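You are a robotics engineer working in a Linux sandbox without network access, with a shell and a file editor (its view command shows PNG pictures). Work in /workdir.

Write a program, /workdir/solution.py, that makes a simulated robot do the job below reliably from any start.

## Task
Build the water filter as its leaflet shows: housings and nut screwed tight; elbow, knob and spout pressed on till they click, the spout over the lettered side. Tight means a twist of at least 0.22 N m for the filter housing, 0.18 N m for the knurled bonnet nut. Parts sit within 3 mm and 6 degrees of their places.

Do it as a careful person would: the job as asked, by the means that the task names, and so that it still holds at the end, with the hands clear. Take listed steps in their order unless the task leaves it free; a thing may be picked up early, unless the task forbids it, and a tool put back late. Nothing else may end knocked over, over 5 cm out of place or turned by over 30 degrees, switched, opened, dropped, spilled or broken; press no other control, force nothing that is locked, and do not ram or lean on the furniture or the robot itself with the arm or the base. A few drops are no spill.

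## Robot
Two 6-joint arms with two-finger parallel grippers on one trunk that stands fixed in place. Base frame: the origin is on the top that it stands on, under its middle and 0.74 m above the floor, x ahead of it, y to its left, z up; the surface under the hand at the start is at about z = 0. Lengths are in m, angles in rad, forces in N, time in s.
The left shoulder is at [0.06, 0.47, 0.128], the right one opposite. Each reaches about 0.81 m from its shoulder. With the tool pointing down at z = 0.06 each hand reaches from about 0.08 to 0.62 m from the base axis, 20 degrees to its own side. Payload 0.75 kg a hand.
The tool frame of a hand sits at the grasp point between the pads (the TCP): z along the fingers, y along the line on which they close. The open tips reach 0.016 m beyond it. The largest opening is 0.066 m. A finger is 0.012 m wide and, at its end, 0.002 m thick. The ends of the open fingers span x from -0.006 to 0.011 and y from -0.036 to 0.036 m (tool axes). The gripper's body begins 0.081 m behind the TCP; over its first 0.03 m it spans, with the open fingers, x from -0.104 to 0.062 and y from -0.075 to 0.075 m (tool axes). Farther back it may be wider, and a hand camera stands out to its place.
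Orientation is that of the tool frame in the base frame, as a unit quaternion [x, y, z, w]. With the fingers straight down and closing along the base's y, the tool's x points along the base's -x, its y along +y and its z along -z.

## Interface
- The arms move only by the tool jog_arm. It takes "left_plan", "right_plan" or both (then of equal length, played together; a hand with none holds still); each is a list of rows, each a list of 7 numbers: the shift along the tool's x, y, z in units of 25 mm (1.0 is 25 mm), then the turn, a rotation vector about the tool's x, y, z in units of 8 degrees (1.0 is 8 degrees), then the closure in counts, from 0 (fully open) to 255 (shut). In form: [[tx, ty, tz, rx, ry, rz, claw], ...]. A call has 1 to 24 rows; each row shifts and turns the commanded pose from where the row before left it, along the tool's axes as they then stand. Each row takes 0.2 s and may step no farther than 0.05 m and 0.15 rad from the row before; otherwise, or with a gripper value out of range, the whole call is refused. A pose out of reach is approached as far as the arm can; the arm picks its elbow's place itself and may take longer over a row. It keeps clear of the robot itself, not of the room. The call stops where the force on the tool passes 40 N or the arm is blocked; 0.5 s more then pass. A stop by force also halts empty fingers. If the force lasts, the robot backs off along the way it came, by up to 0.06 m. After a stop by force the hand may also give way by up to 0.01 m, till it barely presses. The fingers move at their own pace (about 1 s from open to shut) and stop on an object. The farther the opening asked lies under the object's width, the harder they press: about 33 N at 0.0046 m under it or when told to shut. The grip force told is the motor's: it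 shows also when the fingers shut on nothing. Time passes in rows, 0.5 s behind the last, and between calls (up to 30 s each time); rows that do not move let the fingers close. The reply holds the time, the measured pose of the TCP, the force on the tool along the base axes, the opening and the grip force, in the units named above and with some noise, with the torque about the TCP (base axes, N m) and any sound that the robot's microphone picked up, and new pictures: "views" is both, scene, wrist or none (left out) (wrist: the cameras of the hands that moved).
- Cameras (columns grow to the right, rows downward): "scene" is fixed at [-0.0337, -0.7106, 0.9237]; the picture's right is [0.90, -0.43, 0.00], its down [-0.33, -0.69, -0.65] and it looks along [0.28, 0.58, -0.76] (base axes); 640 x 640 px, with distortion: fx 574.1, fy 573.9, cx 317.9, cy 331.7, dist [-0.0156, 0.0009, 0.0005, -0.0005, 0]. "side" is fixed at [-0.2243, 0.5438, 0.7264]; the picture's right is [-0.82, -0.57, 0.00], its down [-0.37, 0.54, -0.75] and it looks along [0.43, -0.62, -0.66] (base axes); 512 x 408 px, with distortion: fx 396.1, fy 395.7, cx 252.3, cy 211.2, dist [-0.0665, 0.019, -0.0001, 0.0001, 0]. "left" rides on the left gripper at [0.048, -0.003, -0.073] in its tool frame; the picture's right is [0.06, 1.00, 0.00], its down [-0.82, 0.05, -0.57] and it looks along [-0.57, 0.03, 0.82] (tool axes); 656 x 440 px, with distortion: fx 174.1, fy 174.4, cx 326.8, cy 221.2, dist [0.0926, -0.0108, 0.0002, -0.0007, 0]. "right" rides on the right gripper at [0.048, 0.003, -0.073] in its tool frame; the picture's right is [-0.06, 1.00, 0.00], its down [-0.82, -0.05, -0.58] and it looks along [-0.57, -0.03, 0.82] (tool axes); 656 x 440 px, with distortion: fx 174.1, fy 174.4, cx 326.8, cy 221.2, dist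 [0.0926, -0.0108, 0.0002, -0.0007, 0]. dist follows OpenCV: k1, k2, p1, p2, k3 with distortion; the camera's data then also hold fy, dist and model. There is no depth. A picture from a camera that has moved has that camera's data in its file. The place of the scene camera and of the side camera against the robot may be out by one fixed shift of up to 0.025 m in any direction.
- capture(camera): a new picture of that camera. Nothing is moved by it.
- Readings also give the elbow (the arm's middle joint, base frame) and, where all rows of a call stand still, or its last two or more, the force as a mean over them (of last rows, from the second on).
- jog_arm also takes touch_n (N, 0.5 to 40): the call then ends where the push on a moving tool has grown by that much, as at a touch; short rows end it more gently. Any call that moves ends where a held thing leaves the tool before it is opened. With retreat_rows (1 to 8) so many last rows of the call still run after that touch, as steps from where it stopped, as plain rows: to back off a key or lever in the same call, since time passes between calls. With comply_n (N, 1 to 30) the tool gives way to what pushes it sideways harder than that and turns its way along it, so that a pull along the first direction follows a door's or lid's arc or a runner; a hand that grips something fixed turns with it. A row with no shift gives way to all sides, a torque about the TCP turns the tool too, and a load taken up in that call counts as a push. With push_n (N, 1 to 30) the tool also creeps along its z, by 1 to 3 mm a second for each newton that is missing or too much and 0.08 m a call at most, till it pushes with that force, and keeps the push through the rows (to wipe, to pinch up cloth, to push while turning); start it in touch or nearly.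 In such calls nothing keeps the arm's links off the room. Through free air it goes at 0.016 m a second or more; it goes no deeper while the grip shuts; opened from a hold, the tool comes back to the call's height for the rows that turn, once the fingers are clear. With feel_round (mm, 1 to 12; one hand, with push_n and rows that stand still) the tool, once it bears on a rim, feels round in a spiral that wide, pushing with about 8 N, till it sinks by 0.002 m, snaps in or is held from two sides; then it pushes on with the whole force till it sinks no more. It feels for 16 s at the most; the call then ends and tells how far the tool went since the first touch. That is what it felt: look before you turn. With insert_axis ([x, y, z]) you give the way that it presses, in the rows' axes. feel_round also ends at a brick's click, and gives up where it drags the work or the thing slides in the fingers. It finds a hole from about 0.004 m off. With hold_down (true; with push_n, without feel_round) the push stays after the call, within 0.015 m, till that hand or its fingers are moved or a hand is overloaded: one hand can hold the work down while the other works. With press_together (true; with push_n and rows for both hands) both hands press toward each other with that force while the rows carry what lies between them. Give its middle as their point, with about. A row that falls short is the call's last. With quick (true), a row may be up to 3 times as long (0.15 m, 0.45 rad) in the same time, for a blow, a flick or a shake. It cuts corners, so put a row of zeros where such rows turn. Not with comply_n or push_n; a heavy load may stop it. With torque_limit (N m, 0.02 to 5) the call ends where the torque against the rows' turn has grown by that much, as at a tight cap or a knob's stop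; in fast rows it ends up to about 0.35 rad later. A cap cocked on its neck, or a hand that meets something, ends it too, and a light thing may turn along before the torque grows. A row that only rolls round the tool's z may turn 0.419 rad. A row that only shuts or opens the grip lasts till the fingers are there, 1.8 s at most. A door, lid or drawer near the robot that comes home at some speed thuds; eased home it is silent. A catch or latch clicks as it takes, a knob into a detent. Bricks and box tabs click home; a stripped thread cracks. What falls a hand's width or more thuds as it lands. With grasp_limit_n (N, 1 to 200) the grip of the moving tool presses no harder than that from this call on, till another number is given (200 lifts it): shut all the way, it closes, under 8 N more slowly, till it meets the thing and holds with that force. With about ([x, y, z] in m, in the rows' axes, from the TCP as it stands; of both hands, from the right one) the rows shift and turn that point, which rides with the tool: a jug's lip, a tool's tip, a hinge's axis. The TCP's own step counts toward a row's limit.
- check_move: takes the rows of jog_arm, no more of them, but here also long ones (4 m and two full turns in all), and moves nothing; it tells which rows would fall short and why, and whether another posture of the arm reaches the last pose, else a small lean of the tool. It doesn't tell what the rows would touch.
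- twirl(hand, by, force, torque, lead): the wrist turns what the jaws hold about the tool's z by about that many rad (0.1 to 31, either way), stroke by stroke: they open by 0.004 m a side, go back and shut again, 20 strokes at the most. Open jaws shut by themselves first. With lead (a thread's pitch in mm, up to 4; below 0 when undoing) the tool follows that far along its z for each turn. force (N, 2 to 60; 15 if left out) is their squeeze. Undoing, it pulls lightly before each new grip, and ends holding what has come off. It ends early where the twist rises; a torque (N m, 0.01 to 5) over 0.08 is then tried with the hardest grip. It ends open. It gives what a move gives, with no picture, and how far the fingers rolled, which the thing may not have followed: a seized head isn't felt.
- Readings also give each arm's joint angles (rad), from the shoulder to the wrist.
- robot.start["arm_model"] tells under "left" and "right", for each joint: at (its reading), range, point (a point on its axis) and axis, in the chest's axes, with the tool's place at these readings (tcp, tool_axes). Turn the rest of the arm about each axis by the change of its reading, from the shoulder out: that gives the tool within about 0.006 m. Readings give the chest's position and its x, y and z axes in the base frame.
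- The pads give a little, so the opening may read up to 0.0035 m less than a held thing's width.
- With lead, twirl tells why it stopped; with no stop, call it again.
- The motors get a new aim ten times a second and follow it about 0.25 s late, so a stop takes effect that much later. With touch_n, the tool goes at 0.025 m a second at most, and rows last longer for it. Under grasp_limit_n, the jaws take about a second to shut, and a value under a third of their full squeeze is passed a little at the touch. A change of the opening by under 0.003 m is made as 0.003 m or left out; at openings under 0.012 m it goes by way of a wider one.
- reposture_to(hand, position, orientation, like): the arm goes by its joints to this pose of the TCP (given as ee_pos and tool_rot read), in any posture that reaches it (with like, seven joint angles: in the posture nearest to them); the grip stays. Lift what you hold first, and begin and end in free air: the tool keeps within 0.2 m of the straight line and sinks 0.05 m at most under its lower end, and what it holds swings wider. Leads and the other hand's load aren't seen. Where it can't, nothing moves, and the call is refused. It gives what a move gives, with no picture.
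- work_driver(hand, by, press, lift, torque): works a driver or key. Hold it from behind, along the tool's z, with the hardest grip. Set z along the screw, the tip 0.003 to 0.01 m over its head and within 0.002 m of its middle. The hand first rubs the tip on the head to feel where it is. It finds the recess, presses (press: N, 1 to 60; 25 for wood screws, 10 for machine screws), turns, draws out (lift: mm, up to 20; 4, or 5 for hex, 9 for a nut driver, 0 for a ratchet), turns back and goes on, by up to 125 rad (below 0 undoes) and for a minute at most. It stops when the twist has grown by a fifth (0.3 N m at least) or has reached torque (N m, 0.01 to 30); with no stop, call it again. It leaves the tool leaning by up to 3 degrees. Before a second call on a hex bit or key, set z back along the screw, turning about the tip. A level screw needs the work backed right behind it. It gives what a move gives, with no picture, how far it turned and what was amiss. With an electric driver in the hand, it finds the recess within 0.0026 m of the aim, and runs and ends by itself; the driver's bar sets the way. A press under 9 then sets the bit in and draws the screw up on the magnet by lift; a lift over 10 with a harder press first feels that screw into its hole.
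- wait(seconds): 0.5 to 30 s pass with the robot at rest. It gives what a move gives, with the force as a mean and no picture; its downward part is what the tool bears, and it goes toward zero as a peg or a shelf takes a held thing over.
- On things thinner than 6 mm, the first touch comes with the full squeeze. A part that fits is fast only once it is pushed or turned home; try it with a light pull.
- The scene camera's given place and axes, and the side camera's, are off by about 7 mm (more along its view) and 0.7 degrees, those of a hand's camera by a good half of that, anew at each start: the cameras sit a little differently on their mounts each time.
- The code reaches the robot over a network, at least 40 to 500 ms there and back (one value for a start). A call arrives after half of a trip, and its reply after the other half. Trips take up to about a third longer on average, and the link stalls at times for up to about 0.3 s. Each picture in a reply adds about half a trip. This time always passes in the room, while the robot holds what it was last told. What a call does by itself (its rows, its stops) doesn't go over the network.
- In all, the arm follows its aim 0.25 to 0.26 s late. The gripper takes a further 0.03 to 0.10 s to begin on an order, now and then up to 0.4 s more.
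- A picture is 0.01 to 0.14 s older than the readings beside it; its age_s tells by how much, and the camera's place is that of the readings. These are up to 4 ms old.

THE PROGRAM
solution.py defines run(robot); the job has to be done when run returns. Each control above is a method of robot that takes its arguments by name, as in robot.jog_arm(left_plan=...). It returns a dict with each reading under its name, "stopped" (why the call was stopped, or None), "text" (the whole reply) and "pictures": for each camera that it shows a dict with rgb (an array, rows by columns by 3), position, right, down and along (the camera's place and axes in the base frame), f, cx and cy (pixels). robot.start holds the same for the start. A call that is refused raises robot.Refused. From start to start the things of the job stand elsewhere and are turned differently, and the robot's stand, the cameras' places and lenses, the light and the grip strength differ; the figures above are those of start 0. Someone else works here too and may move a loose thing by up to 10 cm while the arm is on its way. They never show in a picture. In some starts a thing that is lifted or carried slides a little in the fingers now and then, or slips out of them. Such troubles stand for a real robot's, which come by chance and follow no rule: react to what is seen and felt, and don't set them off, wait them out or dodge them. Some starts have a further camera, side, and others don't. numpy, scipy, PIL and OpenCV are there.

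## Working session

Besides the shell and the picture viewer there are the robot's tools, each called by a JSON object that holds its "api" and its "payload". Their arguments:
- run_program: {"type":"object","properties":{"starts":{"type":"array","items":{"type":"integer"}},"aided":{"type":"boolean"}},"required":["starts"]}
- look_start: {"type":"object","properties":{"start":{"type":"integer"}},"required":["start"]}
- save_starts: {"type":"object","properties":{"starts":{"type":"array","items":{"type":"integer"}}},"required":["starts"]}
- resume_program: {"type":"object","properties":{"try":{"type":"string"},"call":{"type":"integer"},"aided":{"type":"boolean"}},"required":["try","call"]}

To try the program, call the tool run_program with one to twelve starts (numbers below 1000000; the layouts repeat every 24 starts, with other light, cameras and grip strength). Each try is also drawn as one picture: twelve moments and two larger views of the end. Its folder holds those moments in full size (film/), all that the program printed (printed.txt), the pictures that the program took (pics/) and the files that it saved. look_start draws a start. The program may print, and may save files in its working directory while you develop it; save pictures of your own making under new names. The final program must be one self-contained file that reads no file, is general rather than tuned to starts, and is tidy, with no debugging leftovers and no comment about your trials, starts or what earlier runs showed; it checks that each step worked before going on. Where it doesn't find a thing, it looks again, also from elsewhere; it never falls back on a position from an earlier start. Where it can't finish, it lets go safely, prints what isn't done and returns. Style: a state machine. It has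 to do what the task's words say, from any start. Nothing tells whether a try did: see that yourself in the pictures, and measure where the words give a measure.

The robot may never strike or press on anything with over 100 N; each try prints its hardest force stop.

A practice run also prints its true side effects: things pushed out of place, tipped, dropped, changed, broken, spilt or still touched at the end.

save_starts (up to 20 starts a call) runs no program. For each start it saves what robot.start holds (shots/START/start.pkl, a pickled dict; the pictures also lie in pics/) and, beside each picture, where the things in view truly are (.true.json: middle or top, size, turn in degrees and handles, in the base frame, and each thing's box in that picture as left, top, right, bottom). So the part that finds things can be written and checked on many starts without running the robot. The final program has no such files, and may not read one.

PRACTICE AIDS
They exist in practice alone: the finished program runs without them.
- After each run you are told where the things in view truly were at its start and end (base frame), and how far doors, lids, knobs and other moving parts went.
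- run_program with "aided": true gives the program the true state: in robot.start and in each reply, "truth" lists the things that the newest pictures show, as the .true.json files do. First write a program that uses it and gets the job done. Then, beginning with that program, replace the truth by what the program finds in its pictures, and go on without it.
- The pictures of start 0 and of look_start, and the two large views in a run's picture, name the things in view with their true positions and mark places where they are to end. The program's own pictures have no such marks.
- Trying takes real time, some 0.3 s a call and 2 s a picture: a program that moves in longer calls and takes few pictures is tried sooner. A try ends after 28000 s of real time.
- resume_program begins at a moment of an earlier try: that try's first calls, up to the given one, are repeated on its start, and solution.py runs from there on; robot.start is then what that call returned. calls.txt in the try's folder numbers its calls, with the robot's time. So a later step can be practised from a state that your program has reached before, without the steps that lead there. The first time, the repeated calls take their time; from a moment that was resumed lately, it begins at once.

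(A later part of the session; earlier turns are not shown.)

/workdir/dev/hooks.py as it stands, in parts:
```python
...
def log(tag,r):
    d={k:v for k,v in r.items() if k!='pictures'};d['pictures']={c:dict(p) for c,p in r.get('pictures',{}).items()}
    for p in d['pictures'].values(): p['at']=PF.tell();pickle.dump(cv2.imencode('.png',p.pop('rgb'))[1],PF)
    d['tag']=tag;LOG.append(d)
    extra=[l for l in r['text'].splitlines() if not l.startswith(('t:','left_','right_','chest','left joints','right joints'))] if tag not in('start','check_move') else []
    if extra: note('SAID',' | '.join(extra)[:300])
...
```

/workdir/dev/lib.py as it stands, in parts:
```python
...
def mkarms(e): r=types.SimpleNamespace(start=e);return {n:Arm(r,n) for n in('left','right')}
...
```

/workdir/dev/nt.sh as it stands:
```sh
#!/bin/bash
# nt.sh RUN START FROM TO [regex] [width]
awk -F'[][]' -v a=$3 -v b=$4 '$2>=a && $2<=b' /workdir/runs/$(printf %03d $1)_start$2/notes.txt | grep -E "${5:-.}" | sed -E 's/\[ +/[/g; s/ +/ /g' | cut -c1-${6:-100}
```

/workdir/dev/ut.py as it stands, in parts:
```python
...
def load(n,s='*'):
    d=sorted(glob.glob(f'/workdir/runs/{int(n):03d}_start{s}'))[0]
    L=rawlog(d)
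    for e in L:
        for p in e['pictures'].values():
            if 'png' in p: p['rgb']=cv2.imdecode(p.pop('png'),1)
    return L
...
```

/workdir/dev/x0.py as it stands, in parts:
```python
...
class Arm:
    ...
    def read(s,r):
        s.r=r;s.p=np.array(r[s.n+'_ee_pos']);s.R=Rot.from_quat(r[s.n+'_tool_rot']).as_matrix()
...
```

View /workdir/runs/048_start119/film.png

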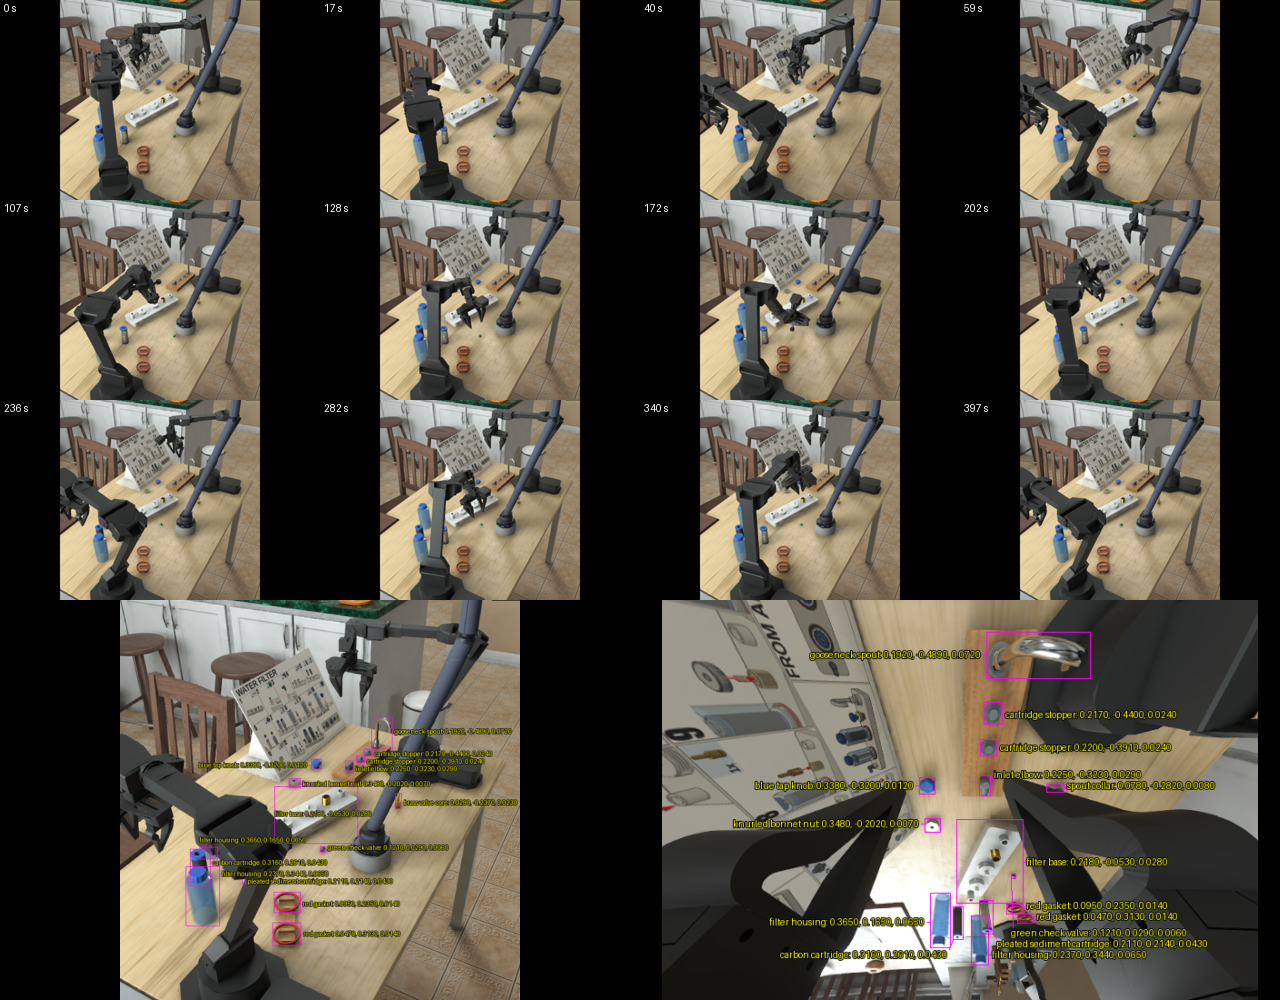

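```bash
cd /workdir && dev/nt.sh 48 119 104 150 . 200 | cut -c1-190 | awk 'NR<5 || NR>22' | head -40; cat dev/sn.py dev/oj.py dev/lib.py; cat dev/hooks.py
```

```text
[105] == choose check valve t 169.2 real 566 cpu 104 MB 295
[105] == search check valve t 169.2 real 566 cpu 104 MB 295
[107] CHECK left hand would fall short: row 4, 5, 6, 7 (row 4: the arm can't take that pose from this posture; short by 0.013 m and 0.07 rad; another po
[108] CHECK left hand would fall short: row 4, 5, 15, 16 (row 4: the arm can't take that pose from this posture; short by 0.013 m and 0.07 rad; another 
[127] CHECK left hand would fall short: row 4, 5, 6 (row 4: the arm can't take that pose from this posture; short by 0.013 m and 0.07 rad; another postu
[128] CHECK left hand would fall short: row 4, 5, 18, 19 (row 4: the arm can't take that pose from this posture; short by 0.013 m and 0.07 rad; another 
[129] CHECK left hand would fall short: row 4, 5, 17, 18, 19, 20 (row 4: the arm can't take that pose from this posture; short by 0.013 m and 0.07 rad; 
[130] CHECK left hand would fall short: row 15, 16, 17, 18, 19 (row 15: joint 5 at its end (1 is at the shoulder); short by 0.049 m and 0.122 rad; anoth
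[131] CHECK left hand would fall short: row 4, 5, 18, 19, 20, 21, 22, 23 (row 4: the arm can't take that pose from this posture; short by 0.013 m and 0.
[131] travel 32 margin -74 ends [-110. 37.]
[133] SAID left hand out of reach, approached as far as the arm can: row 1 (row 1: joint 5 at its end (1 is at the shoulder); short by 0.005 m and 0.087 rad)
[133] TROUBLE the arm does not get there
[133] == recover check valve t 178.8 real 586 cpu 106 MB 295
[138] CHECK left hand would fall short: row 1 (row 1: joint 5 at its end (1 is at the shoulder); short by 0.005 m and 0.0 rad; another posture of the ar
[139] CHECK left hand would fall short: row 1 (row 1: joint 5 at its end (1 is at the shoulder); short by 0.007 m and 0.0 rad; another posture of the ar
[140] CHECK left hand would fall short: row 1 (row 1: joint 5 at its end (1 is at the shoulder); short by 0.009 m and 0.0 rad; another posture of the ar
[141] SAID left hand out of reach, approached as far as the arm can: row 1 (row 1: joint 5 at its end (1 is at the shoulder); short by 0.003 m and 0.0 rad)
[141] == choose check valve t 182.7 real 591 cpu 106 MB 295
[141] == search check valve t 182.7 real 591 cpu 106 MB 295
[142] CHECK left hand would fall short: row 4, 5, 6, 7, 8, 9, 10, 11, 12, 13, 14, 15, 16, 17, 18, 19 (row 4: joint 5 at its end (1 is at the shoulder); 
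[143] CHECK left hand would fall short: row 6, 7, 8, 9, 10, 11, 12, 13, 14, 15, 16, 17, 18, 19 (row 6: joint 4 at its end (1 is at the shoulder); short 
[144] CHECK left hand would fall short: row 2, 3, 4, 5, 6, 7, 8, 9, 10, 11, 12, 13, 14, 15, 16, 17, 18, 19 (row 2: joint 5 at its end (1 is at the shoul
[145] CHECK left hand would fall short: row 3, 4, 5, 6, 7, 8, 9, 10, 11, 12, 13, 14, 15, 16, 17, 18, 19 (row 3: joint 5 at its end (1 is at the shoulder
[146] CHECK left hand would fall short: row 6, 7, 8, 9, 10, 11, 12, 13, 14, 15, 16, 17, 18, 19 (row 6: joint 4, 5 at its end (1 is at the shoulder); sho
[148] travel 8 margin 26 ends [56. 49.]
[150] CHECK left hand would fall short: row 8, 9, 10, 11, 12, 13, 14, 15, 16, 17, 18, 19 (row 8: joint 4, 5 at its end (1 is at the shoulder); short by 
"""python sn.py RUN START 'regex of kind+tag' [scale crop cols]"""
from lib import *
import re
d=glob.glob(f'/workdir/runs/{int(sys.argv[1]):03d}_start{sys.argv[2]}')[0];L=load(sys.argv[1],sys.argv[2]);A=mkarms(L[0]);ims=[]
s,crop,cols=(list(map(int,sys.argv[4:]))+[2,256,6][len(sys.argv)-4:])
for n in pickle.load(open(d+'/snaps.pkl','rb'))['snaps']:
    T=[Thing(*t) for t in n['things']];p=T[n['part']];name=p.kind+' '+n['tag']
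    if not re.search(sys.argv[3],name+' #%d'%n['i']):continue
    a=A[n['arm']];a.errors=n['errors'];v=mkview(L[n['i']],a)
    ims.append(lab(overlay(v,[t for t in(p,T[2]) if t.place is not None],s,crop,[t for t in T if t.place is not None],mask=False,gamma=.8),name[-18:]+' %d'%n['i']))
sheet(ims,min(cols,len(ims)))
from lib import *
_h=open('/workdir/dev/hooks.py').read();exec(_h[_h.index('def freeze'):_h.index('class Halt')])
def snap(*a): pass
def job_at(run,start,call,entry):
    job=Job(types.SimpleNamespace(start=entry));c=pickle.load(open(f'/workdir/runs/{run:03d}_start{start}/snaps.pkl','rb'))['check'][call]
    thaw(job,c);return job
import sys,glob,types,time
from ut import *
for _f in sorted(glob.glob('/workdir/src/?_*.py')): exec(compile(open(_f).read(),_f,'exec'))
def note(*a): print(*a)
def mkarms(e): r=types.SimpleNamespace(start=e);return {n:Arm(r,n) for n in('left','right')}
def mkview(e,arm): arm.read(e);return View(e['pictures'][arm.name],arm)
def overlay(v,things,s=2,crop=None,others=(),mask=True,gamma=1):
    im=(255*(v.rgb/255.)**gamma).astype(np.uint8)
    if mask: im[cv2.morphologyEx(v.free,cv2.MORPH_GRADIENT,np.ones((2,2)))>0]=(255,255,0)
    im=cv2.resize(im,None,fx=s,fy=s,interpolation=cv2.INTER_CUBIC);c=None
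    for k,t in enumerate(things):
        px=trace(v,t.shape,t.place,[o for o in others if o is not t])[1]
        if c is None and len(px): c=(px.min(0)+px.max(0))/2
        for u in px[(abs(px)<2000).all(1)]: cv2.circle(im,tuple(np.round((u+.5)*s*16-8).astype(int)),16,[(255,0,0),(0,255,0),(255,0,255),(0,255,255)][k%4],-1,cv2.LINE_AA,4)
    if crop: im=cv2.getRectSubPix(im,(crop,crop),tuple(map(float,np.clip(c,0,[655,439])*s)))
    return im
def snaps(r,s,rx):
    import re
    d=glob.glob(f'/workdir/runs/{int(r):03d}_start{s}')[0];L=rawlog(d);A=mkarms(L[0])
    if int(r)<22:
        for a,b in zip(A.values(),survey(int(s))[0]):a.balance=b.balance
    for n in pickle.load(open(d+'/snaps.pkl','rb'))['snaps']:
        T=[Thing(*t) for t in n['things']];p=T[n['part']];name=p.kind+' '+n['tag']+' #%d'%n['i']
        if not re.search(rx,name):continue
        a=copy.copy(A[n['arm']]);a.errors=n['errors'];a.balance=n.get('balance',a.balance);e=L[n['i']]
        for q in e['pictures'].values(): q['rgb']=cv2.imdecode(q['png'],1)
        v=mkview(e,a);v.name=name;v.entry=e;yield v,p,[t for t in T if t.place is not None]
def closeups(rx):
    import re
    for d in pickle.load(open('/tmp/closeups.pkl','rb')):
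        if not re.search(rx,d['name']): continue
        v=View.__new__(View);vars(v).update(d['view']);a=Arm.__new__(Arm);vars(a).update(d['view']['arm']);v.arm=a
        v.free=v.beside_fingers();v.run=d['run']
        yield v,Thing(d['kind'],d['place'])
def crop(v,t,s,n):
    c=v.pixels(carry(inverse(v.camera()),t.middle()));return cv2.resize(cv2.getRectSubPix(v.rgb,(n,n),tuple(map(float,c.round()+.5))),None,fx=s,fy=s,interpolation=cv2.INTER_CUBIC)
NAMES={'base':'filter base','rack':'fittings rack','check valve':'green check valve','elbow':'inlet elbow','gasket':'red gasket','sediment cartridge':'pleated sediment cartridge','carbon cartridge':'carbon cartridge','stopper':'cartridge stopper','housing':'filter housing','valve core':'brass valve core','bonnet nut':'knurled bonnet nut','knob':'blue tap knob','collar':'spout collar','spout':'gooseneck spout'}
def survey(s,cal=True):
    import json,os
    S,P=pickle.load(open(f'/tmp/sv/{s}.pkl','rb'));A=mkarms(S);V=[];base=None
    if cal:
        base,E=pickle.load(open(f'/tmp/sv/{s}.cal','rb'))
        for a,e in zip(A.values(),E):a.errors=e
    for n,q,p in P: A[n].joints=q;A[n].gap=.066;p['rgb']=cv2.imdecode(p['png'],1);V.append(View(p,A[n]))
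    if cal:
        for a in A.values(): balance_colours(a,[v for v in V if v.arm is a],base)
    T=[]
    for f in glob.glob(f'/workdir/shots/{s%24}/pics/*.true.json'):
        for t in json.load(open(f))['things']:
            if all(o['centre']!=t['centre'] for o in T):T.append(t)
    return list(A.values()),V,base,T
def starts(): return sorted(int(f[8:-4]) for f in glob.glob('/tmp/sv/*.pkl'))
# ======== development hooks
import resource,pickle,time,traceback,base64,zlib
np.set_printoptions(suppress=True,linewidth=200,precision=3)
LOG=[];SNAPS=[];CHECK={};NF=None;T0=time.time();N0=0
NAMES={'base':'filter base','rack':'fittings rack','check valve':'green check valve','elbow':'inlet elbow','gasket':'red gasket','sediment cartridge':'pleated sediment cartridge','carbon cartridge':'carbon cartridge','stopper':'cartridge stopper','housing':'filter housing','valve core':'brass valve core','bonnet nut':'knurled bonnet nut','knob':'blue tap knob','collar':'spout collar','spout':'gooseneck spout'}
def note(*a): print('[%d]'%(len(LOG)-1+N0),*a,file=NF,flush=True)
def log(tag,r):
    d={k:v for k,v in r.items() if k!='pictures'};d['pictures']={c:dict(p) for c,p in r.get('pictures',{}).items()}
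    for p in d['pictures'].values(): p['at']=PF.tell();pickle.dump(cv2.imencode('.png',p.pop('rgb'))[1],PF)
    d['tag']=tag;LOG.append(d)
    extra=[l for l in r['text'].splitlines() if not l.startswith(('t:','left_','right_','chest','left joints','right joints'))] if tag not in('start','check_move') else []
    if extra: note('SAID',' | '.join(extra)[:300])
class Proxy:
    def __init__(s,robot): s.robot=robot;s.start=robot.start;s.Refused=robot.Refused;log('start',s.start)
    def __getattr__(s,n):
        def f(**k):
            r=getattr(s.robot,n)(**k);log(n,r);LOG[-1]['args']=k;return r
        return f
def truths(kind,last=False):
    out=[]
    for e in LOG[::-1]:
        for t in e.get('truth') or []:
            if t['name']==NAMES[kind] and all(norm(np.subtract(t['centre'],o['centre']))>.02 for o in out): out.append(t)
        if last and e['pictures']: break
    return out
def tplace(kind,t):
    off={'elbow':[7.5,0,0],'spout':[0,20.5,0]}.get(kind,[0,0,0])
    return pose([*t['centre'][:2],t['foot_top_z'][0]])@spun(t['yaw']*DEG)@pose(np.array(off)*MM)
def snap(job,view,tag,part=None):
    part=part or job.part
    SNAPS.append(dict(i=view.index,arm=view.arm.name,errors=view.arm.errors.copy(),balance=view.arm.balance,tag=tag,part=job.room.things.index(part),things=[(t.kind,t.place) for t in job.room.things]))
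    b=truths('base');p=truths(part.kind,True)
    if b and p and part.place is not None and tag!='close':
        t=min(p,key=lambda t:norm(t['centre']-part.middle()));B=tplace('base',b[0])
        note('  TRUE',tag,np.round(carry(inverse(B),np.array(t['centre']))/MM,1),t['foot_top_z'],'yaw',t['yaw']-b[0]['yaw'],'tilt',t['tilt'],'| mine',np.round(carry(inverse(job.base.place),part.middle())/MM,1),round(tilt(part.place)/DEG),'| base',b[0]['centre'][:2],b[0]['yaw'])
_init=View.__init__
def _vi(s,*a): _init(s,*a);s.index=len(LOG)-1
View.__init__=_vi
def freeze(job):
    T=job.room.things
    def enc(v):
        if isinstance(v,Thing): return ('T',T.index(v))
        if isinstance(v,Arm): return ('A',job.arms.index(v))
        if isinstance(v,Step): return ('S',STEPS.index(v))
        if isinstance(v,View): return ('V',None)
        if isinstance(v,Plan): return ('P',enc(vars(v)))
        if isinstance(v,Grip): return ('G',vars(v))
        if isinstance(v,set): return ("E",[enc(x) for x in v])
        if isinstance(v,tuple): return ('U',[enc(x) for x in v])
        if isinstance(v,Shape): return ('W',v.solids[0].skin[:2])
        if isinstance(v,list): return ('L',[enc(x) for x in v if not isinstance(x,View)])
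        if isinstance(v,dict): return ('D',[(enc(a),enc(b)) for a,b in v.items()])
        return ('V',copy.deepcopy(v))
    return dict(job={k:enc(v) for k,v in vars(job).items() if k not in('room','robot')},tours=job.room.tours,places=[t.place for t in T],arms=[{k:enc(v) for k,v in vars(a).items() if k!='robot'} for a in job.arms])
def thaw(job,c):
    if "tried" not in c["job"]: job.tried={p for _,p in job.steps[:len(job.steps)-len(c["job"]["todo"][1])+1]}
    T=job.room.things
    def dec(e):
        k,v=e
        return Plan(**dec(v)) if k=='P' else set(map(dec,v)) if k=="E" else Grip(**v) if k=='G' else tuple(map(dec,v)) if k=='U' else Shape(Wires(*v)) if k=='W' else T[v] if k=='T' else job.arms[v] if k=='A' else STEPS[v] if k=='S' else [dec(x) for x in v] if k=='L' else {dec(a):dec(b) for a,b in v} if k=='D' else v
    for k,v in c['job'].items(): setattr(job,k,dec(v))
    for t,p in zip(T,c['places']): t.place=p
    for a,d in zip(job.arms,c['arms']): vars(a).update({k:dec(v) for k,v in d.items()})
    job.room.tours=c['tours'];return getattr(job,c['state'])
class Halt(BaseException): pass
def halt(job,name): return False
def checkpoint(job,state):
    CHECK[len(LOG)-1+N0]=dict(freeze(job),state=state.__name__);note('==',state.__name__,job.step.kind if job.step else '','t',LOG[-1].get('t'),'real',round(time.time()-T0),'cpu',round(time.process_time()),'MB',resource.getrusage(0).ru_maxrss//1000)
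    if halt(job,state.__name__): raise Halt
RESUME=None
def resumed(job):
    global N0
    if RESUME: N0,c=pickle.loads(zlib.decompress(base64.b64decode(RESUME)));return thaw(job,c)
def main(job): job.run()
def run(robot):
    global NF,PF
    PF=open('pngs.pkl','wb');NF=open('notes.txt','w');job=Job(Proxy(robot))
    try: main(job)
    except Halt: pass
    except Exception: note(traceback.format_exc());print(traceback.format_exc()[-70:])
    finally: PF.close();pickle.dump(LOG,open('log.pkl','wb'));pickle.dump(dict(snaps=SNAPS,check=CHECK),open('snaps.pkl','wb'))
```

```bash
cd /workdir && cat src/b_shapes.py src/h_steps.py
```

```text
# ------------------------------------------------------------------ shapes
# A solid gives its outline (points, tangents as long as the points lie apart,
# outward normals), tells what it hides from an eye and how far points are from it.


class Lathe:
    """A body of revolution, by its (radius, height) corners in MM from the bottom up."""

    def __init__(self, corners, colour=None, at=(0, 0, 0), axes=np.eye(3), rims=True):
        self.corners = np.array(corners, float) * MM
        self.colour, self.place = colour, pose(np.array(at) * MM, axes)
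        self.sides = np.diff(self.corners, axis=0)
        self.faces = unit(self.sides[:, ::-1] * [1, -1])
        between = unit(np.vstack([self.faces[:1], self.faces]) + np.vstack([self.faces, self.faces[-1:]]))
        between[0] += (0, 1)
        self.rims = [self.circle(corner, normal) for corner, normal in zip(self.corners, between)
                     if rims and corner[0] > 0]
        self.hull = np.vstack([self.circle(corner, X)[0] for corner in self.corners])
        self.skin = np.hstack([self.circle(corner + side / 2, face)[:, ::2]
                               for corner, side, face in zip(self.corners, self.sides, self.faces)])

    @staticmethod
    def circle(corner, normal):
        count = 2 * int(np.clip(corner[0] / MM, 6, 20))
        angles = np.arange(count) * 2 * np.pi / count
        out = np.c_[np.cos(angles), np.sin(angles), 0 * angles]
        return np.array([out * corner[0] + Z * corner[1], np.cross(Z, out) * corner[0] * angles[1],
                         out * normal[0] + Z * normal[1]])

    def outline(self, eye):
        lines = [np.zeros((3, 0, 3))] + self.rims
        for corner, side, face in zip(self.corners, self.sides, self.faces):
            grazing = (corner @ face - eye[2] * face[1]) / (face[0] * norm(eye[:2]) + 1e-12)
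            if face[0] < 0.9 or abs(grazing) > 0.95:
                continue
            count = int(np.clip(norm(side) / (4 * MM), 1, 12))
            along = corner + (np.arange(count)[:, None] + 0.5) / count * side
            flat = np.array(np.broadcast_arrays(along, side / count, face))
            for sign in (-1, 1):
                angle = np.arctan2(eye[1], eye[0]) + sign * np.arccos(grazing)
                lines.append(flat @ [[np.cos(angle), np.sin(angle), 0], Z])
        return np.hstack(lines)

    def hides(self, points, eye):
        (x, y, z), (dx, dy, dz) = points.T, (eye - points).T
        hidden = np.zeros(len(points), bool)
        with np.errstate(all="ignore"):
            for (r0, z0), (r1, z1) in zip(self.corners, self.corners[1:]):
                if z0 == z1:
                    t = (z0 - z) / dz
                    r = np.hypot(x + t * dx, y + t * dy)
                    hidden |= (t > 0) & (t < 1) & ((r - r0) * (r - r1) < 0)
                    continue
                slope = (r1 - r0) / (z1 - z0)
                r, dr = r0 + slope * (z - z0), slope * dz
                a, b = dx * dx + dy * dy - dr * dr, x * dx + y * dy - r * dr
                root = np.sqrt(b * b - a * (x * x + y * y - r * r))
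                for t in ((-b - root) / a, (-b + root) / a):
                    hidden |= (t > 0) & (t < 1) & ((z + t * dz - z0) * (z + t * dz - z1) < 0)
        return hidden

    def distance(self, points):
        (radius, top), bottom = self.corners.max(0), self.corners[:, 1].min()
        return outside(np.c_[norm(points[:, :2]) - radius,
                             np.maximum(points[:, 2] - top, bottom - points[:, 2])])


class Slab:
    """A plate with rounded corners: length, width, corner radius, bottom and top in MM."""

    def __init__(self, length, width, corner, bottom, top, colour=None, at=(0, 0, 0), axes=np.eye(3)):
        self.half = np.array([length, width, top - bottom]) * MM / 2
        self.colour = colour
        self.place = pose(np.array(at) * MM, axes) @ pose(Z * (top + bottom) * MM / 2)
        rim, corner = [], corner * MM
        for side in range(4):
            out, along, _ = turn(Z * side * np.pi / 2).T
            depth, span = self.half[side % 2], self.half[1 - side % 2] - corner
            steps, step = np.linspace(-span, span, int(span / (3.5 * MM)) + 2, retstep=True)
            rim += [(out * depth + along * s, along * step, out + Z) for s in steps]
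            for angle in np.array([22.5, 45, 67.5]) * DEG:
                normal = turn(Z * angle) @ out
                rim.append((out * (depth - corner) + along * span + normal * corner,
                            np.cross(Z, normal) * corner * 0.4, normal + Z))
        self.rims = np.tile(np.array(rim).transpose(1, 0, 2), (1, 2, 1))
        self.rims[0, :, 2] = np.repeat([self.half[2], -self.half[2]], len(rim))
        self.hull = self.rims[0]
        spots = [(u, v, 1) for u in np.linspace(-0.9, 0.9, 12) for v in (-0.75, 0.75)]
        self.skin = np.array(np.broadcast_arrays(spots * self.half, X, Z))

    def outline(self, eye):
        return self.rims

    def hides(self, points, eye):
        with np.errstate(all="ignore"):
            a, b = (-self.half - points) / (eye - points), (self.half - points) / (eye - points)
        return np.maximum(np.minimum(a, b).max(1), 0) < np.minimum(np.maximum(a, b).min(1), 1)

    def distance(self, points):
        return outside(abs(points) - self.half)


class Wires:
    """Edges that hide nothing, by points on them and the tangents there."""

    def __init__(self, points, tangents):
        self.colour, self.place, self.hull = None, pose(), points
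        self.skin = np.array(np.broadcast_arrays(points, tangents, Z))

    def outline(self, eye):
        return self.skin

    def hides(self, points, eye):
        return np.zeros(len(points), bool)


def outside(excess):
    """The signed distance from a box, given how far points lie beyond its sides."""
    return norm(np.maximum(excess, 0)) + np.minimum(excess.max(1), 0)


def wire(start, end):
    count = int(norm(end - start) / 3.5)
    return Wires(np.linspace(start, end, count + 2)[1:-1] * MM, (end - start) / count * MM)


def rod(radius, bottom, top, colour=None, **placing):
    return Lathe([(0, bottom), (radius, bottom), (radius, top), (0, top)], colour, **placing)


def face(radius, bore, height, colour=None):
    return Lathe([(radius, height), (bore, height)], colour)


class Shape:
    """Solids joined into one thing. Its z is its axis, its origin the middle of its foot."""

    def __init__(self, *solids, peg=0):
        self.solids = solids
        self.peg = peg * MM    # how deep it stands in a hole of the rack
        self.hull = np.vstack([carry(s.place, np.vstack([s.hull, s.skin[0]])) for s in solids])
        self.middle = (self.hull.min(0) + self.hull.max(0)) / 2
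        self.radius = norm(self.hull - self.middle).max()
        self.round = all(isinstance(s, Lathe) for s in solids) and norm(self.middle[:2]) < MM
        self.colours = {s.colour for s in solids if s.colour}

    def falls(self):
        """The places, other than upright, in which it can rest on a flat top, its middle over the origin."""
        planes = ConvexHull(self.hull - self.middle).equations
        feet = -planes[:, :3] * planes[:, 3:]
        ups, places = [Z], []
        for plane in planes[(feet @ planes[:, :3].T + planes[:, 3]).max(1) < 1e-6]:
            up = np.array([-norm(plane[:2]), 0, -plane[2]]) if self.round else -plane[:3]
            if all(norm(up - other) > 0.3 for other in ups):
                ups.append(up)
                places.append(pose(-Z * plane[3], swing(up, Z)) @ pose(-self.middle))
        return places

    def hides(self, points, eye):
        hidden = np.zeros(len(points), bool)
        for solid in self.solids:
            back = inverse(solid.place)
            hidden |= solid.hides(carry(back, points), carry(back, eye))
        return hidden

    def distance(self, points):
        return np.min([s.distance(carry(inverse(s.place), points)) for s in self.solids], axis=0)

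    def gather(self, solids, lines, eye):
        """Joins lines of the solids; gives points, tangents and which of them the eye sees."""
        points = np.vstack([carry(s.place, line[0]) for s, line in zip(solids, lines)])
        tangents, normals = np.hstack([line[1:] @ s.place[:3, :3].T for s, line in zip(solids, lines)])
        return points, tangents, ~self.hides(points + normals * 0.3 * MM, eye)

    def outline(self, eye):
        lines = [s.outline(carry(inverse(s.place), eye)) for s in self.solids]
        points, tangents, seen = self.gather(self.solids, lines, eye)
        return points[seen], tangents[seen]

    def patches(self, eye):
        """Points of known colour that the eye sees, with their colours' names."""
        points, _, seen = self.gather(self.solids, [s.skin for s in self.solids], eye)
        colours = np.concatenate([[s.colour or ""] * s.skin.shape[1] for s in self.solids])
        seen &= colours != ""
        return points[seen], colours[seen]


def socket(x, radius, bore, top, colour=None):
    return Lathe([(radius, 30), (radius, top), (bore, top)], colour, at=(x, 0, 0))


def boss(x):
    return Lathe([(23, 30), (23, 44), (5.1, 44), (5.1, 56), (0, 56)], at=(x, 0, 0))


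def cartridge(colour):
    cap = [(6.8, 0), (17, 0), (17, 6), (6.8, 6)]
    return Shape(Lathe(cap, "blue"), Lathe([(16.5, 6), (16.5, 30), (16.5, 55), (16.5, 79)], colour, rims=False),
                 Lathe(cap, "blue", at=(0, 0, 79)))


def gooseneck():
    """The spout's tube: up from the sleeve, then over toward -y and down again."""
    angles = np.linspace(0, np.pi, 8)
    bends = np.vstack([(0, 0, 39), np.c_[0 * angles, 26 * np.cos(angles) - 26, 97 + 26.5 * np.sin(angles)],
                       (0, -52, 87)])
    for start, step in zip(bends, np.diff(bends, axis=0)):
        yield Lathe([(5, 0), (5, norm(step))], at=start, rims=False,
                    axes=turn(X * np.arctan2(-step[1], step[2])))


INLET, SEDIMENT, CARBON, TAP, OUTLET = -134, -76, 9, 74, 130    # MM along the base
FINGER_EDGES = np.array([[(7.6, 34.66, 17.0), (15.9, 52.78, -24.3)], [(5.6, 32.82, 16.8), (-5.2, 33.13, 13.0)],
                         [(-2.15, 33.08, 14.5), (-22.4, 38.75, -40.65)]])
OPEN_FINGERS = Shape(*[wire(*ends * [1, side, 1]) for ends in FINGER_EDGES for side in (-1, 1)])
STOPPER_TOP = Lathe([(0, 85), (12.6, 85), (12.6, 87.1), (6.2, 87.1), (6.1, 98), (0, 98)], "grey")    # on a cartridge
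SHAPES = {
    "robot": Shape(rod(55, 0, 120), rod(45, 120, 200, at=(-10, 0, 0)), rod(45, 200, 800, at=(-10, 0, 0)),
                   *[rod(radius, 0, top, at=(60, y, 0)) for y in (-470, 470) for radius, top in ((108, 15), (70, 160))]),
    "leaflet": Shape(Slab(300, 425, 2, -3, 0, "pale", at=(63, 0, 136), axes=turn(Y * -65 * DEG))),
    "base": Shape(Slab(310, 90, 10.5, 3, 30, "pale"), boss(SEDIMENT), boss(CARBON), socket(INLET, 11, 6.55, 54),
                  socket(TAP, 11.5, 7.9, 52, "brass"), socket(OUTLET, 10.5, 6.7, 46)),
    "rack": Shape(Slab(230, 84, 4, 0, 22, "brown")),
    "check valve": Shape(Lathe([(0, 0), (5.6, 0), (5.6, 8.5), (3.4, 12), (0, 12)], "green")),
    "elbow": Shape(rod(5.8, 0, 11, "grey"), Lathe([(0, 11), (8.6, 11), (8.6, 33.5), (7.2, 35), (0, 35)], "grey"),
                   rod(7, 0, 21, "grey", at=(0, 0, 26), axes=turn(Y * -90 * DEG)),
                   rod(5.2, 21, 24, "blue", at=(0, 0, 26), axes=turn(Y * -90 * DEG)), peg=11),
    "gasket": Shape(Lathe([(24.5, 0), (29, 0), (29, 5), (24.5, 5), (24.5, 0)], "red")),
    "sediment cartridge": cartridge("pale"),
    "carbon cartridge": cartridge("black"),
    "stopper": Shape(rod(5.5, 0, 9, "grey"), rod(12.6, 9, 11.1, "grey", rims=False), face(12.6, 0, 11.1),
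                     Lathe([(6.2, 11.1), (6.1, 22), (0, 22)], "grey"), peg=9),
    "housing": Shape(Lathe([(27.5, 0), (28.9, 112.2), (0, 116)], "glass", rims=False), Lathe([(0, 0), (27.5, 0)]),
                     Lathe([(18.7, 115.2), (17.2, 130), (0, 130)], "blue")),
    "valve core": Shape(rod(7.5, 0, 23.1, "brass", rims=False), face(7.5, 3.1, 23.1, "brass"),
                        rod(3.1, 23.1, 46, "brass", rims=False)),
    "bonnet nut": Shape(Lathe([(12.5, 0), (16.5, 0), (16.5, 13), (3.9, 13), (0, 13)]),
                        Lathe([(12, 13), (4, 13)], "steel", rims=False)),
    "knob": Shape(Lathe([(3.4, 0), (9, 0), (9, 11.8), (14, 11.8), (14, 20), (12, 23), (0, 23)], "blue")),
    "collar": Shape(Lathe([(12.5, 0), (18, 0), (15, 16), (11.3, 16), (12.5, 0)]),
                    Lathe([(15, 16), (11.3, 16)], "steel", rims=False)),
    "spout": Shape(rod(5.5, 0, 14), rod(15.5, 14, 19), rod(8.5, 19, 39), *gooseneck(), peg=14),
}


class Thing:
    """Something on the table; its place is None while it is not known."""

    def __init__(self, kind, place=None):
        self.kind, self.shape, self.place = kind, SHAPES[kind], place

    def middle(self):
        return carry(self.place, self.shape.middle)

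    def distance(self, points):
        return self.shape.distance(carry(inverse(self.place), points))

    def hides(self, points, eye):
        hidden = np.zeros(len(points), bool)
        near = norm(np.cross(unit(points - eye), self.middle() - eye)) < self.shape.radius
        if near.any():
            back = inverse(self.place)
            hidden[near] = self.shape.hides(carry(back, points[near]), carry(back, eye))
        return hidden


def finger_corners(gap, side):
    """Corners round one finger and its slide, in the tool's axes."""
    corners = [(x, gap / 2 / MM + y, z) for xs, ys, z in
               (((-5, 7), (0, 2), 16), ((-27, 23), (6, 35), -56), ((-18, 21), (8, 38), -81))
               for x in xs for y in ys]
    return np.array(corners) * [1, side, 1] * MM
# -------------------------------------------------------------- the leaflet


@dataclass
class Step:
    """How one part goes in. Heights are those of its foot over the table, in MM."""

    kind: str
    station: float       # its place along the base
    clear: float         # from here down it has to go straight
    entry: float         # here it meets the mouth of its seat
    caught: float        # from here down it is surely in
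    seat: float
    squeeze: float       # N
    force: float = 12    # N, with which it is set in
    lowest: float = 0    # where it is let go because the fingers cannot follow
    press: tuple = ()    # the fingers' gap and their height over its foot when they press it home
    clicks: bool = False
    hidden: bool = False    # whether little of it shows in its seat
    torque: float = 0    # N m

    def grip(self):
        """How the part is held while it stands."""
        return GRIPS[self.kind][0]


@dataclass(frozen=True)
class Grip:
    """Where the fingers take a part, in MM."""

    tips: float                        # the fingertips' height over its foot
    width: float                       # between the fingers
    aside: float = 0                   # how far from its axis they meet
    spins: tuple = range(0, 360, 15)   # the turns that the hand may have on it, in degrees
    lean: float = 0                    # the hand's lean that suits it best, in degrees
    cost: float = 0                    # how much less sure it is than the others

    def tool(self, spin, lean):
        """The tool's pose in the part's axes."""
        axes = pointing(0, lean)
        pads = [0, self.aside * MM, (self.tips + 3 * abs(np.cos(lean)) + 6 * abs(np.sin(lean))) * MM]
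        return spun(spin) @ pose(pads - axes @ PINCH, axes)

    def fills(self, gap):
        return abs(gap / MM - self.width) < 1.2 + 0.05 * self.width


@dataclass
class Plan:
    """One way to take a part and to put it in or down."""

    cost: float
    arm: Arm
    grip: Grip
    spin: float                # of the hand on the part
    lean: float
    turn: float = 0.0          # of the part in its seat
    rest: np.ndarray = None    # where it is set down, if it cannot go straight to its seat

    def hold(self):
        return self.grip.tool(self.spin, self.lean)


STEPS = [
    Step("check valve", INLET, 54, 54, 52, 30, 12, force=5, lowest=49, hidden=True),
    Step("elbow", INLET, 54, 54, 50, 43, 30, force=26, press=(3, 35), clicks=True),
    *[Step("gasket", x, 56, 45, 47, 30, 10, force=3, lowest=44.5, press=(51, 5)) for x in (SEDIMENT, CARBON)],
    Step("sediment cartridge", SEDIMENT, 56, 56, 50, 44, 20),
    Step("carbon cartridge", CARBON, 56, 56, 50, 44, 20),
    *[Step("stopper", x, 129, 129, 127.2, 120, 25, press=(3, 22)) for x in (SEDIMENT, CARBON)],
    *[Step("housing", x, 142, 44, 42.7, 35, 33, force=8, torque=0.22) for x in (CARBON, SEDIMENT)],
    Step("valve core", TAP, 52, 52, 49, 30, 33, lowest=41.5, press=(0, 46), hidden=True),
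    Step("bonnet nut", TAP, 76, 66, 51, 43.5, 33, force=6, torque=0.18),
    Step("knob", TAP, 76, 76, 73.5, 66, 30, force=26, press=(12, 23), clicks=True),
    Step("collar", OUTLET, 46, 46, 42, 30, 25, force=8),
    Step("spout", OUTLET, 46, 46, 43.3, 32, 33, force=32, clicks=True),
]
GRIPS = {    # the first one is for a part that stands, the others are for one that has fallen over
    "check valve": [Grip(5.3, 10.7), Grip(0.5, 10.7)],
    "elbow": [Grip(17, 16.6, 0, (0, 180)), Grip(20, 32.3, 7.7, (90,)), Grip(20, 32.3, -7.7, (-90,))],
    "gasket": [Grip(0, 4.3, 26.7)],
    "sediment cartridge": [Grip(72, 32.5), Grip(36, 32.5)],
    "carbon cartridge": [Grip(72, 32.5), Grip(36, 32.5)],
    "stopper": [Grip(13.5, 12.7), Grip(4, 24.7)],
    "housing": [Grip(119, 36.6), Grip(64, 56.5)],
    "valve core": [Grip(12, 14.6), Grip(8, 14.6), Grip(1.5, 14.6)],
    "bonnet nut": [Grip(2.5, 32.8), Grip(0.5, 32.8)],
    "knob": [Grip(12, 29), Grip(10, 29)],
    "collar": [Grip(4, 33), Grip(2, 33)],
    "spout": [Grip(41, 9.9, 0, (-90, -86, -94, -82, -98), -20), Grip(21.5, 16.7), Grip(41, 9.9),
              Grip(72, 9.9, cost=12)],
}
```

```bash
cd /workdir/dev && export OMP_NUM_THREADS=1 OPENBLAS_NUM_THREADS=1 && python sn.py 48 119 'check valve' 6 220 6 && cat ut.py | head -40
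```

```text
import pickle,cv2,numpy as np,glob
np.set_printoptions(suppress=True,precision=3,linewidth=170)
def rawlog(d):
    L=pickle.load(open(d+'/log.pkl','rb'))
    for e in L:
        for p in e['pictures'].values():
            if 'at' in p:
                with open(d+'/pngs.pkl','rb') as f: f.seek(p.pop('at'));p['png']=pickle.load(f)
    return L
def load(n,s='*'):
    d=sorted(glob.glob(f'/workdir/runs/{int(n):03d}_start{s}'))[0]
    L=rawlog(d)
    for e in L:
        for p in e['pictures'].values():
            if 'png' in p: p['rgb']=cv2.imdecode(p.pop('png'),1)
    return L
def sheet(ims,cols,path='/workdir/view/a.png',rgb=True,s=1):
    h=max(i.shape[0] for i in ims);w=max(i.shape[1] for i in ims);rows=-(-len(ims)//cols)
    o=np.zeros((h*rows,w*cols,3),np.uint8)
    for k,i in enumerate(ims):
        if i.ndim==2:i=np.dstack([i]*3)
        o[k//cols*h:k//cols*h+i.shape[0],k%cols*w:k%cols*w+i.shape[1]]=i
    if s!=1:o=cv2.resize(o,None,fx=s,fy=s,interpolation=cv2.INTER_CUBIC if s>1 else cv2.INTER_AREA)
    cv2.imwrite(path,o[:,:,::-1] if rgb else o)
def lab(im,t):
    im=np.ascontiguousarray(im).copy();cv2.putText(im,str(t),(3,16),0,.5,(0,0,0),3);cv2.putText(im,str(t),(3,16),0,.5,(255,255,0),1);return im
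```

View /workdir/view/a.png

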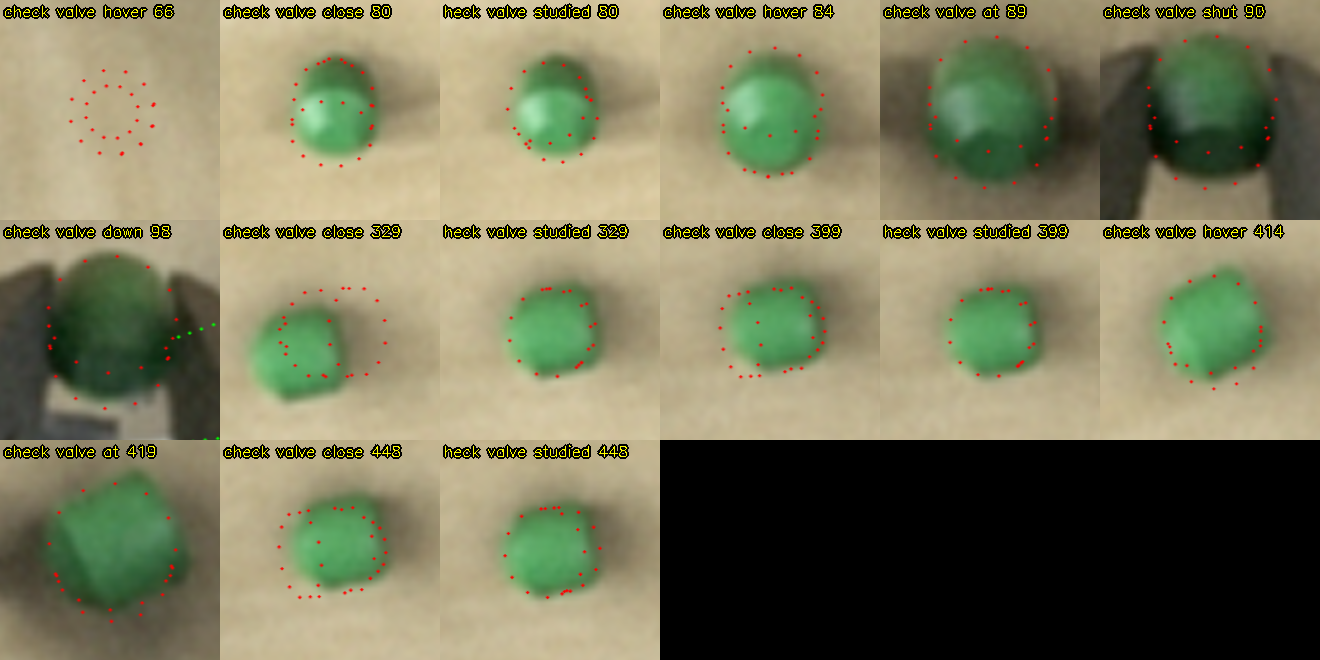

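```bash
cd /workdir/dev && export OMP_NUM_THREADS=1 OPENBLAS_NUM_THREADS=1 && cat > t1.py <<'E'
from lib import *
L=pickle.load(open('/workdir/runs/048_start119/log.pkl','rb'))
A=mkarms(L[0]);a=A['left']
print({k:(v if k in('tcp',) else [ (j['range']) for j in v] if k=='joints' else '') for k,v in L[0]['arm_model']['left'].items()})
for i,e in enumerate(L):
    if 'left_ee_pos' in e and (84<=i<=150 or 183<=i<=191 or 368<=i<=378 or i>540):
        a.read(e);print(i,np.round(e['left_joint angles'],2),np.round(a.joints,2),e['left_ee_pos'])
print(L[107]['text']);print(L[183]['text']);print(L[184]['text'][:300])
E
python t1.py | cut -c1-400
```

```text
{'at': '', 'range': '', 'point': '', 'axis': '', 'slides': '', 'tcp': [0.3366, 0.1035, 0.0929], 'tool_axes': ''}
84 [ 1.46  0.19  0.    1.94  0.12  1.02 -1.71] [-1.47  0.19  1.94 -0.12  1.02  1.7 ] [0.079, 0.1011, 0.0525]
85 [ 1.46  0.21  0.    1.95  0.12  0.99 -1.71] [-1.46  0.21  1.95 -0.12  0.99  1.72] [0.0792, 0.101, 0.0438]
86 [ 1.46  0.24  0.    1.97  0.13  0.93 -1.72] [-1.46  0.24  1.97 -0.13  0.93  1.72] [0.0789, 0.1007, 0.0263]
87 [ 1.46  0.25  0.    1.98  0.13  0.92 -1.72] [-1.46  0.25  1.98 -0.13  0.92  1.72] [0.0795, 0.1003, 0.0208]
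88 [ 1.46  0.26  0.    1.98  0.13  0.91 -1.72] [-1.46  0.26  1.98 -0.13  0.91  1.72] [0.0794, 0.1002, 0.0192]
89 [ 1.46  0.26  0.    1.98  0.13  0.91 -1.72] [-1.46  0.26  1.98 -0.13  0.91  1.72] [0.0794, 0.1002, 0.0192]
90 [ 1.46  0.26  0.    1.99  0.13  0.9  -1.72] [-1.46  0.26  1.99 -0.13  0.9   1.72] [0.0794, 0.1012, 0.0173]
91 [ 1.46  0.19  0.    1.95  0.12  0.99 -1.71] [-1.46  0.19  1.95 -0.12  0.99  1.71] [0.0788, 0.1015, 0.049]
98 [ 1.37  0.2   0.    2.33 -0.48 -0.35  0.43] [-1.37  0.2   2.33  0.48 -0.35 -0.42] [0.1171, 0.025, 0.0451]
99 [ 1.37  0.26  0.    2.33 -0.42 -0.4   0.36] [-1.37  0.26  2.33  0.42 -0.4  -0.36] [0.1179, 0.0236, 0.0291]
100 [ 1.37  0.26  0.    2.34 -0.39 -0.41  0.34] [-1.37  0.26  2.34  0.39 -0.41 -0.34] [0.1177, 0.025, 0.0263]
101 [ 1.38  0.27  0.    2.34 -0.38 -0.43  0.32] [-1.37  0.27  2.34  0.38 -0.43 -0.32] [0.1169, 0.0254, 0.0227]
102 [ 1.38  0.28  0.    2.34 -0.36 -0.44  0.31] [-1.38  0.28  2.34  0.37 -0.44 -0.32] [0.1167, 0.0261, 0.0197]
103 [ 1.38  0.28  0.    2.34 -0.36 -0.44  0.31] [-1.38  0.29  2.34  0.36 -0.44 -0.31] [0.1165, 0.0257, 0.0195]
104 [ 1.38  0.28  0.    2.34 -0.36 -0.44  0.31] [-1.38  0.28  2.34  0.36 -0.44 -0.31] [0.1143, 0.0252, 0.02]
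105 [ 1.38  0.2   0.    2.34 -0.43 -0.36  0.39] [-1.38  0.2   2.34  0.43 -0.36 -0.39] [0.1153, 0.0251, 0.0443]
132 [ 1.22  0.42  0.    0.82 -2.82 -1.83  1.57] [-1.22  0.42  0.82 -0.32  1.83  1.57] [0.1635, 0.0057, 0.2853]
133 [ 1.22  0.42  0.    0.82 -2.82 -1.83  1.55] [-1.22  0.42  0.82 -0.32  1.83  1.59] [0.1637, 0.0061, 0.2849]
134 [ 1.22  0.42  0.    0.82 -2.82 -1.83  1.55] [-1.22  0.42  0.82 -0.32  1.83  1.59] [0.1637, 0.0061, 0.2849]
136 [ 1.22  0.42  0.    0.82 -2.82 -1.83  1.55] [-1.22  0.42  0.82 -0.32  1.83  1.59] [0.1637, 0.0061, 0.2849]
137 [ 1.22  0.42  0.    0.83 -2.82 -1.82  1.55] [-1.22  0.42  0.82 -0.32  1.82  1.59] [0.1672, 0.0042, 0.2828]
141 [ 1.22  0.42  0.    0.83 -2.82 -1.82  1.55] [-1.22  0.42  0.82 -0.32  1.82  1.59] [0.1668, 0.005, 0.2835]
149 [ 0.89 -0.19  0.    1.92 -2.63 -1.29  1.73] [-0.89 -0.19  1.92 -0.52  1.29  1.42] [0.1921, 0.1555, 0.2135]
184 [ 0.26 -0.43  0.    2.04 -3.05 -1.51  1.8 ] [-0.26 -0.43  2.04 -0.09  1.51  1.33] [0.2806, 0.3944, 0.2146]
185 [ 0.26 -0.43  0.    2.04 -3.05 -1.51  1.8 ] [-0.26 -0.43  2.04 -0.09  1.51  1.33] [0.2805, 0.3944, 0.2146]
187 [ 0.26 -0.43  0.    2.04 -3.05 -1.51  1.8 ] [-0.26 -0.43  2.04 -0.09  1.51  1.33] [0.2805, 0.3944, 0.2145]
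188 [ 0.26 -0.44  0.    2.04 -3.06 -1.52  1.8 ] [-0.25 -0.44  2.04 -0.08  1.52  1.34] [0.2784, 0.3964, 0.216]
190 [ 0.25 -0.46  0.    2.   -3.06 -1.57  1.8 ] [-0.25 -0.46  2.   -0.08  1.57  1.34] [0.2758, 0.3983, 0.2314]
371 [ 0.39 -0.32  0.    1.94 -3.06 -1.53  1.69] [-0.39 -0.32  1.94 -0.08  1.53  1.45] [0.2949, 0.3561, 0.2174]
372 [ 0.39 -0.32  0.    1.94 -3.06 -1.53  1.69] [-0.39 -0.32  1.94 -0.08  1.53  1.45] [0.2949, 0.3562, 0.2174]
374 [ 0.39 -0.33  0.    1.9  -3.06 -1.57  1.7 ] [-0.39 -0.33  1.9  -0.08  1.57  1.44] [0.2935, 0.3578, 0.2315]
375 [ 0.39 -0.34  0.    1.9  -3.06 -1.57  1.7 ] [-0.39 -0.34  1.9  -0.08  1.57  1.44] [0.2926, 0.3581, 0.2323]
377 [ 0.39 -0.34  0.    1.9  -3.06 -1.57  1.7 ] [-0.39 -0.34  1.9  -0.08  1.57  1.44] [0.2926, 0.358, 0.2323]
566 [ 0.22 -0.44  0.    1.99 -3.06 -1.57  1.76] [-0.22 -0.45  1.99 -0.08  1.57  1.38] [0.2804, 0.405, 0.2335]
567 [ 0.22 -0.45  0.    1.99 -3.06 -1.57  1.76] [-0.22 -0.45  1.99 -0.08  1.57  1.38] [0.2805, 0.4053, 0.2338]
569 [ 0.21 -0.45  0.    1.96 -3.06 -1.6   1.76] [-0.21 -0.45  1.95 -0.08  1.6   1.38] [0.2813, 0.4059, 0.244]
570 [ 0.21 -0.45  0.    1.96 -3.06 -1.6   1.76] [-0.21 -0.45  1.95 -0.08  1.6   1.38] [0.2813, 0.4058, 0.244]
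572 [ 0.21 -0.45  0.    1.96 -3.06 -1.6   1.76] [-0.21 -0.45  1.95 -0.08  1.6   1.38] [0.2813, 0.4058, 0.244]
574 [ 0.21 -0.45  0.    1.96 -3.06 -1.6   1.76] [-0.21 -0.45  1.95 -0.08  1.6   1.38] [0.2813, 0.4058, 0.244]
left hand would fall short: row 4, 5, 6, 7 (row 4: the arm can't take that pose from this posture; short by 0.013 m and 0.07 rad; another posture of the arm reaches the last pose)
left hand would fall short: row 8, 9, 10, 11, 12, 13, 14, 15 (row 8: joint 5 at its end (1 is at the shoulder); short by 0.035 m and 0.157 rad; another posture of the arm reaches the last pose)
t: 191.8
left_ee_pos: [0.2806, 0.3944, 0.2146]
left_tool_rot: [0.712, 0.701, -0.032, 0.031]
left_wrist_force: [8.0, -2.5, 3.0]
left_wrist_torque: [-0.12, -0.32, 0.02]
left_finger_gap: 0.0655
left_finger_force: 0.0
left_joint angles: [0.255, -0.431, 0.0, 2.042, -3.054, -1.511, 1.805]
left_elbow: [-0.
```

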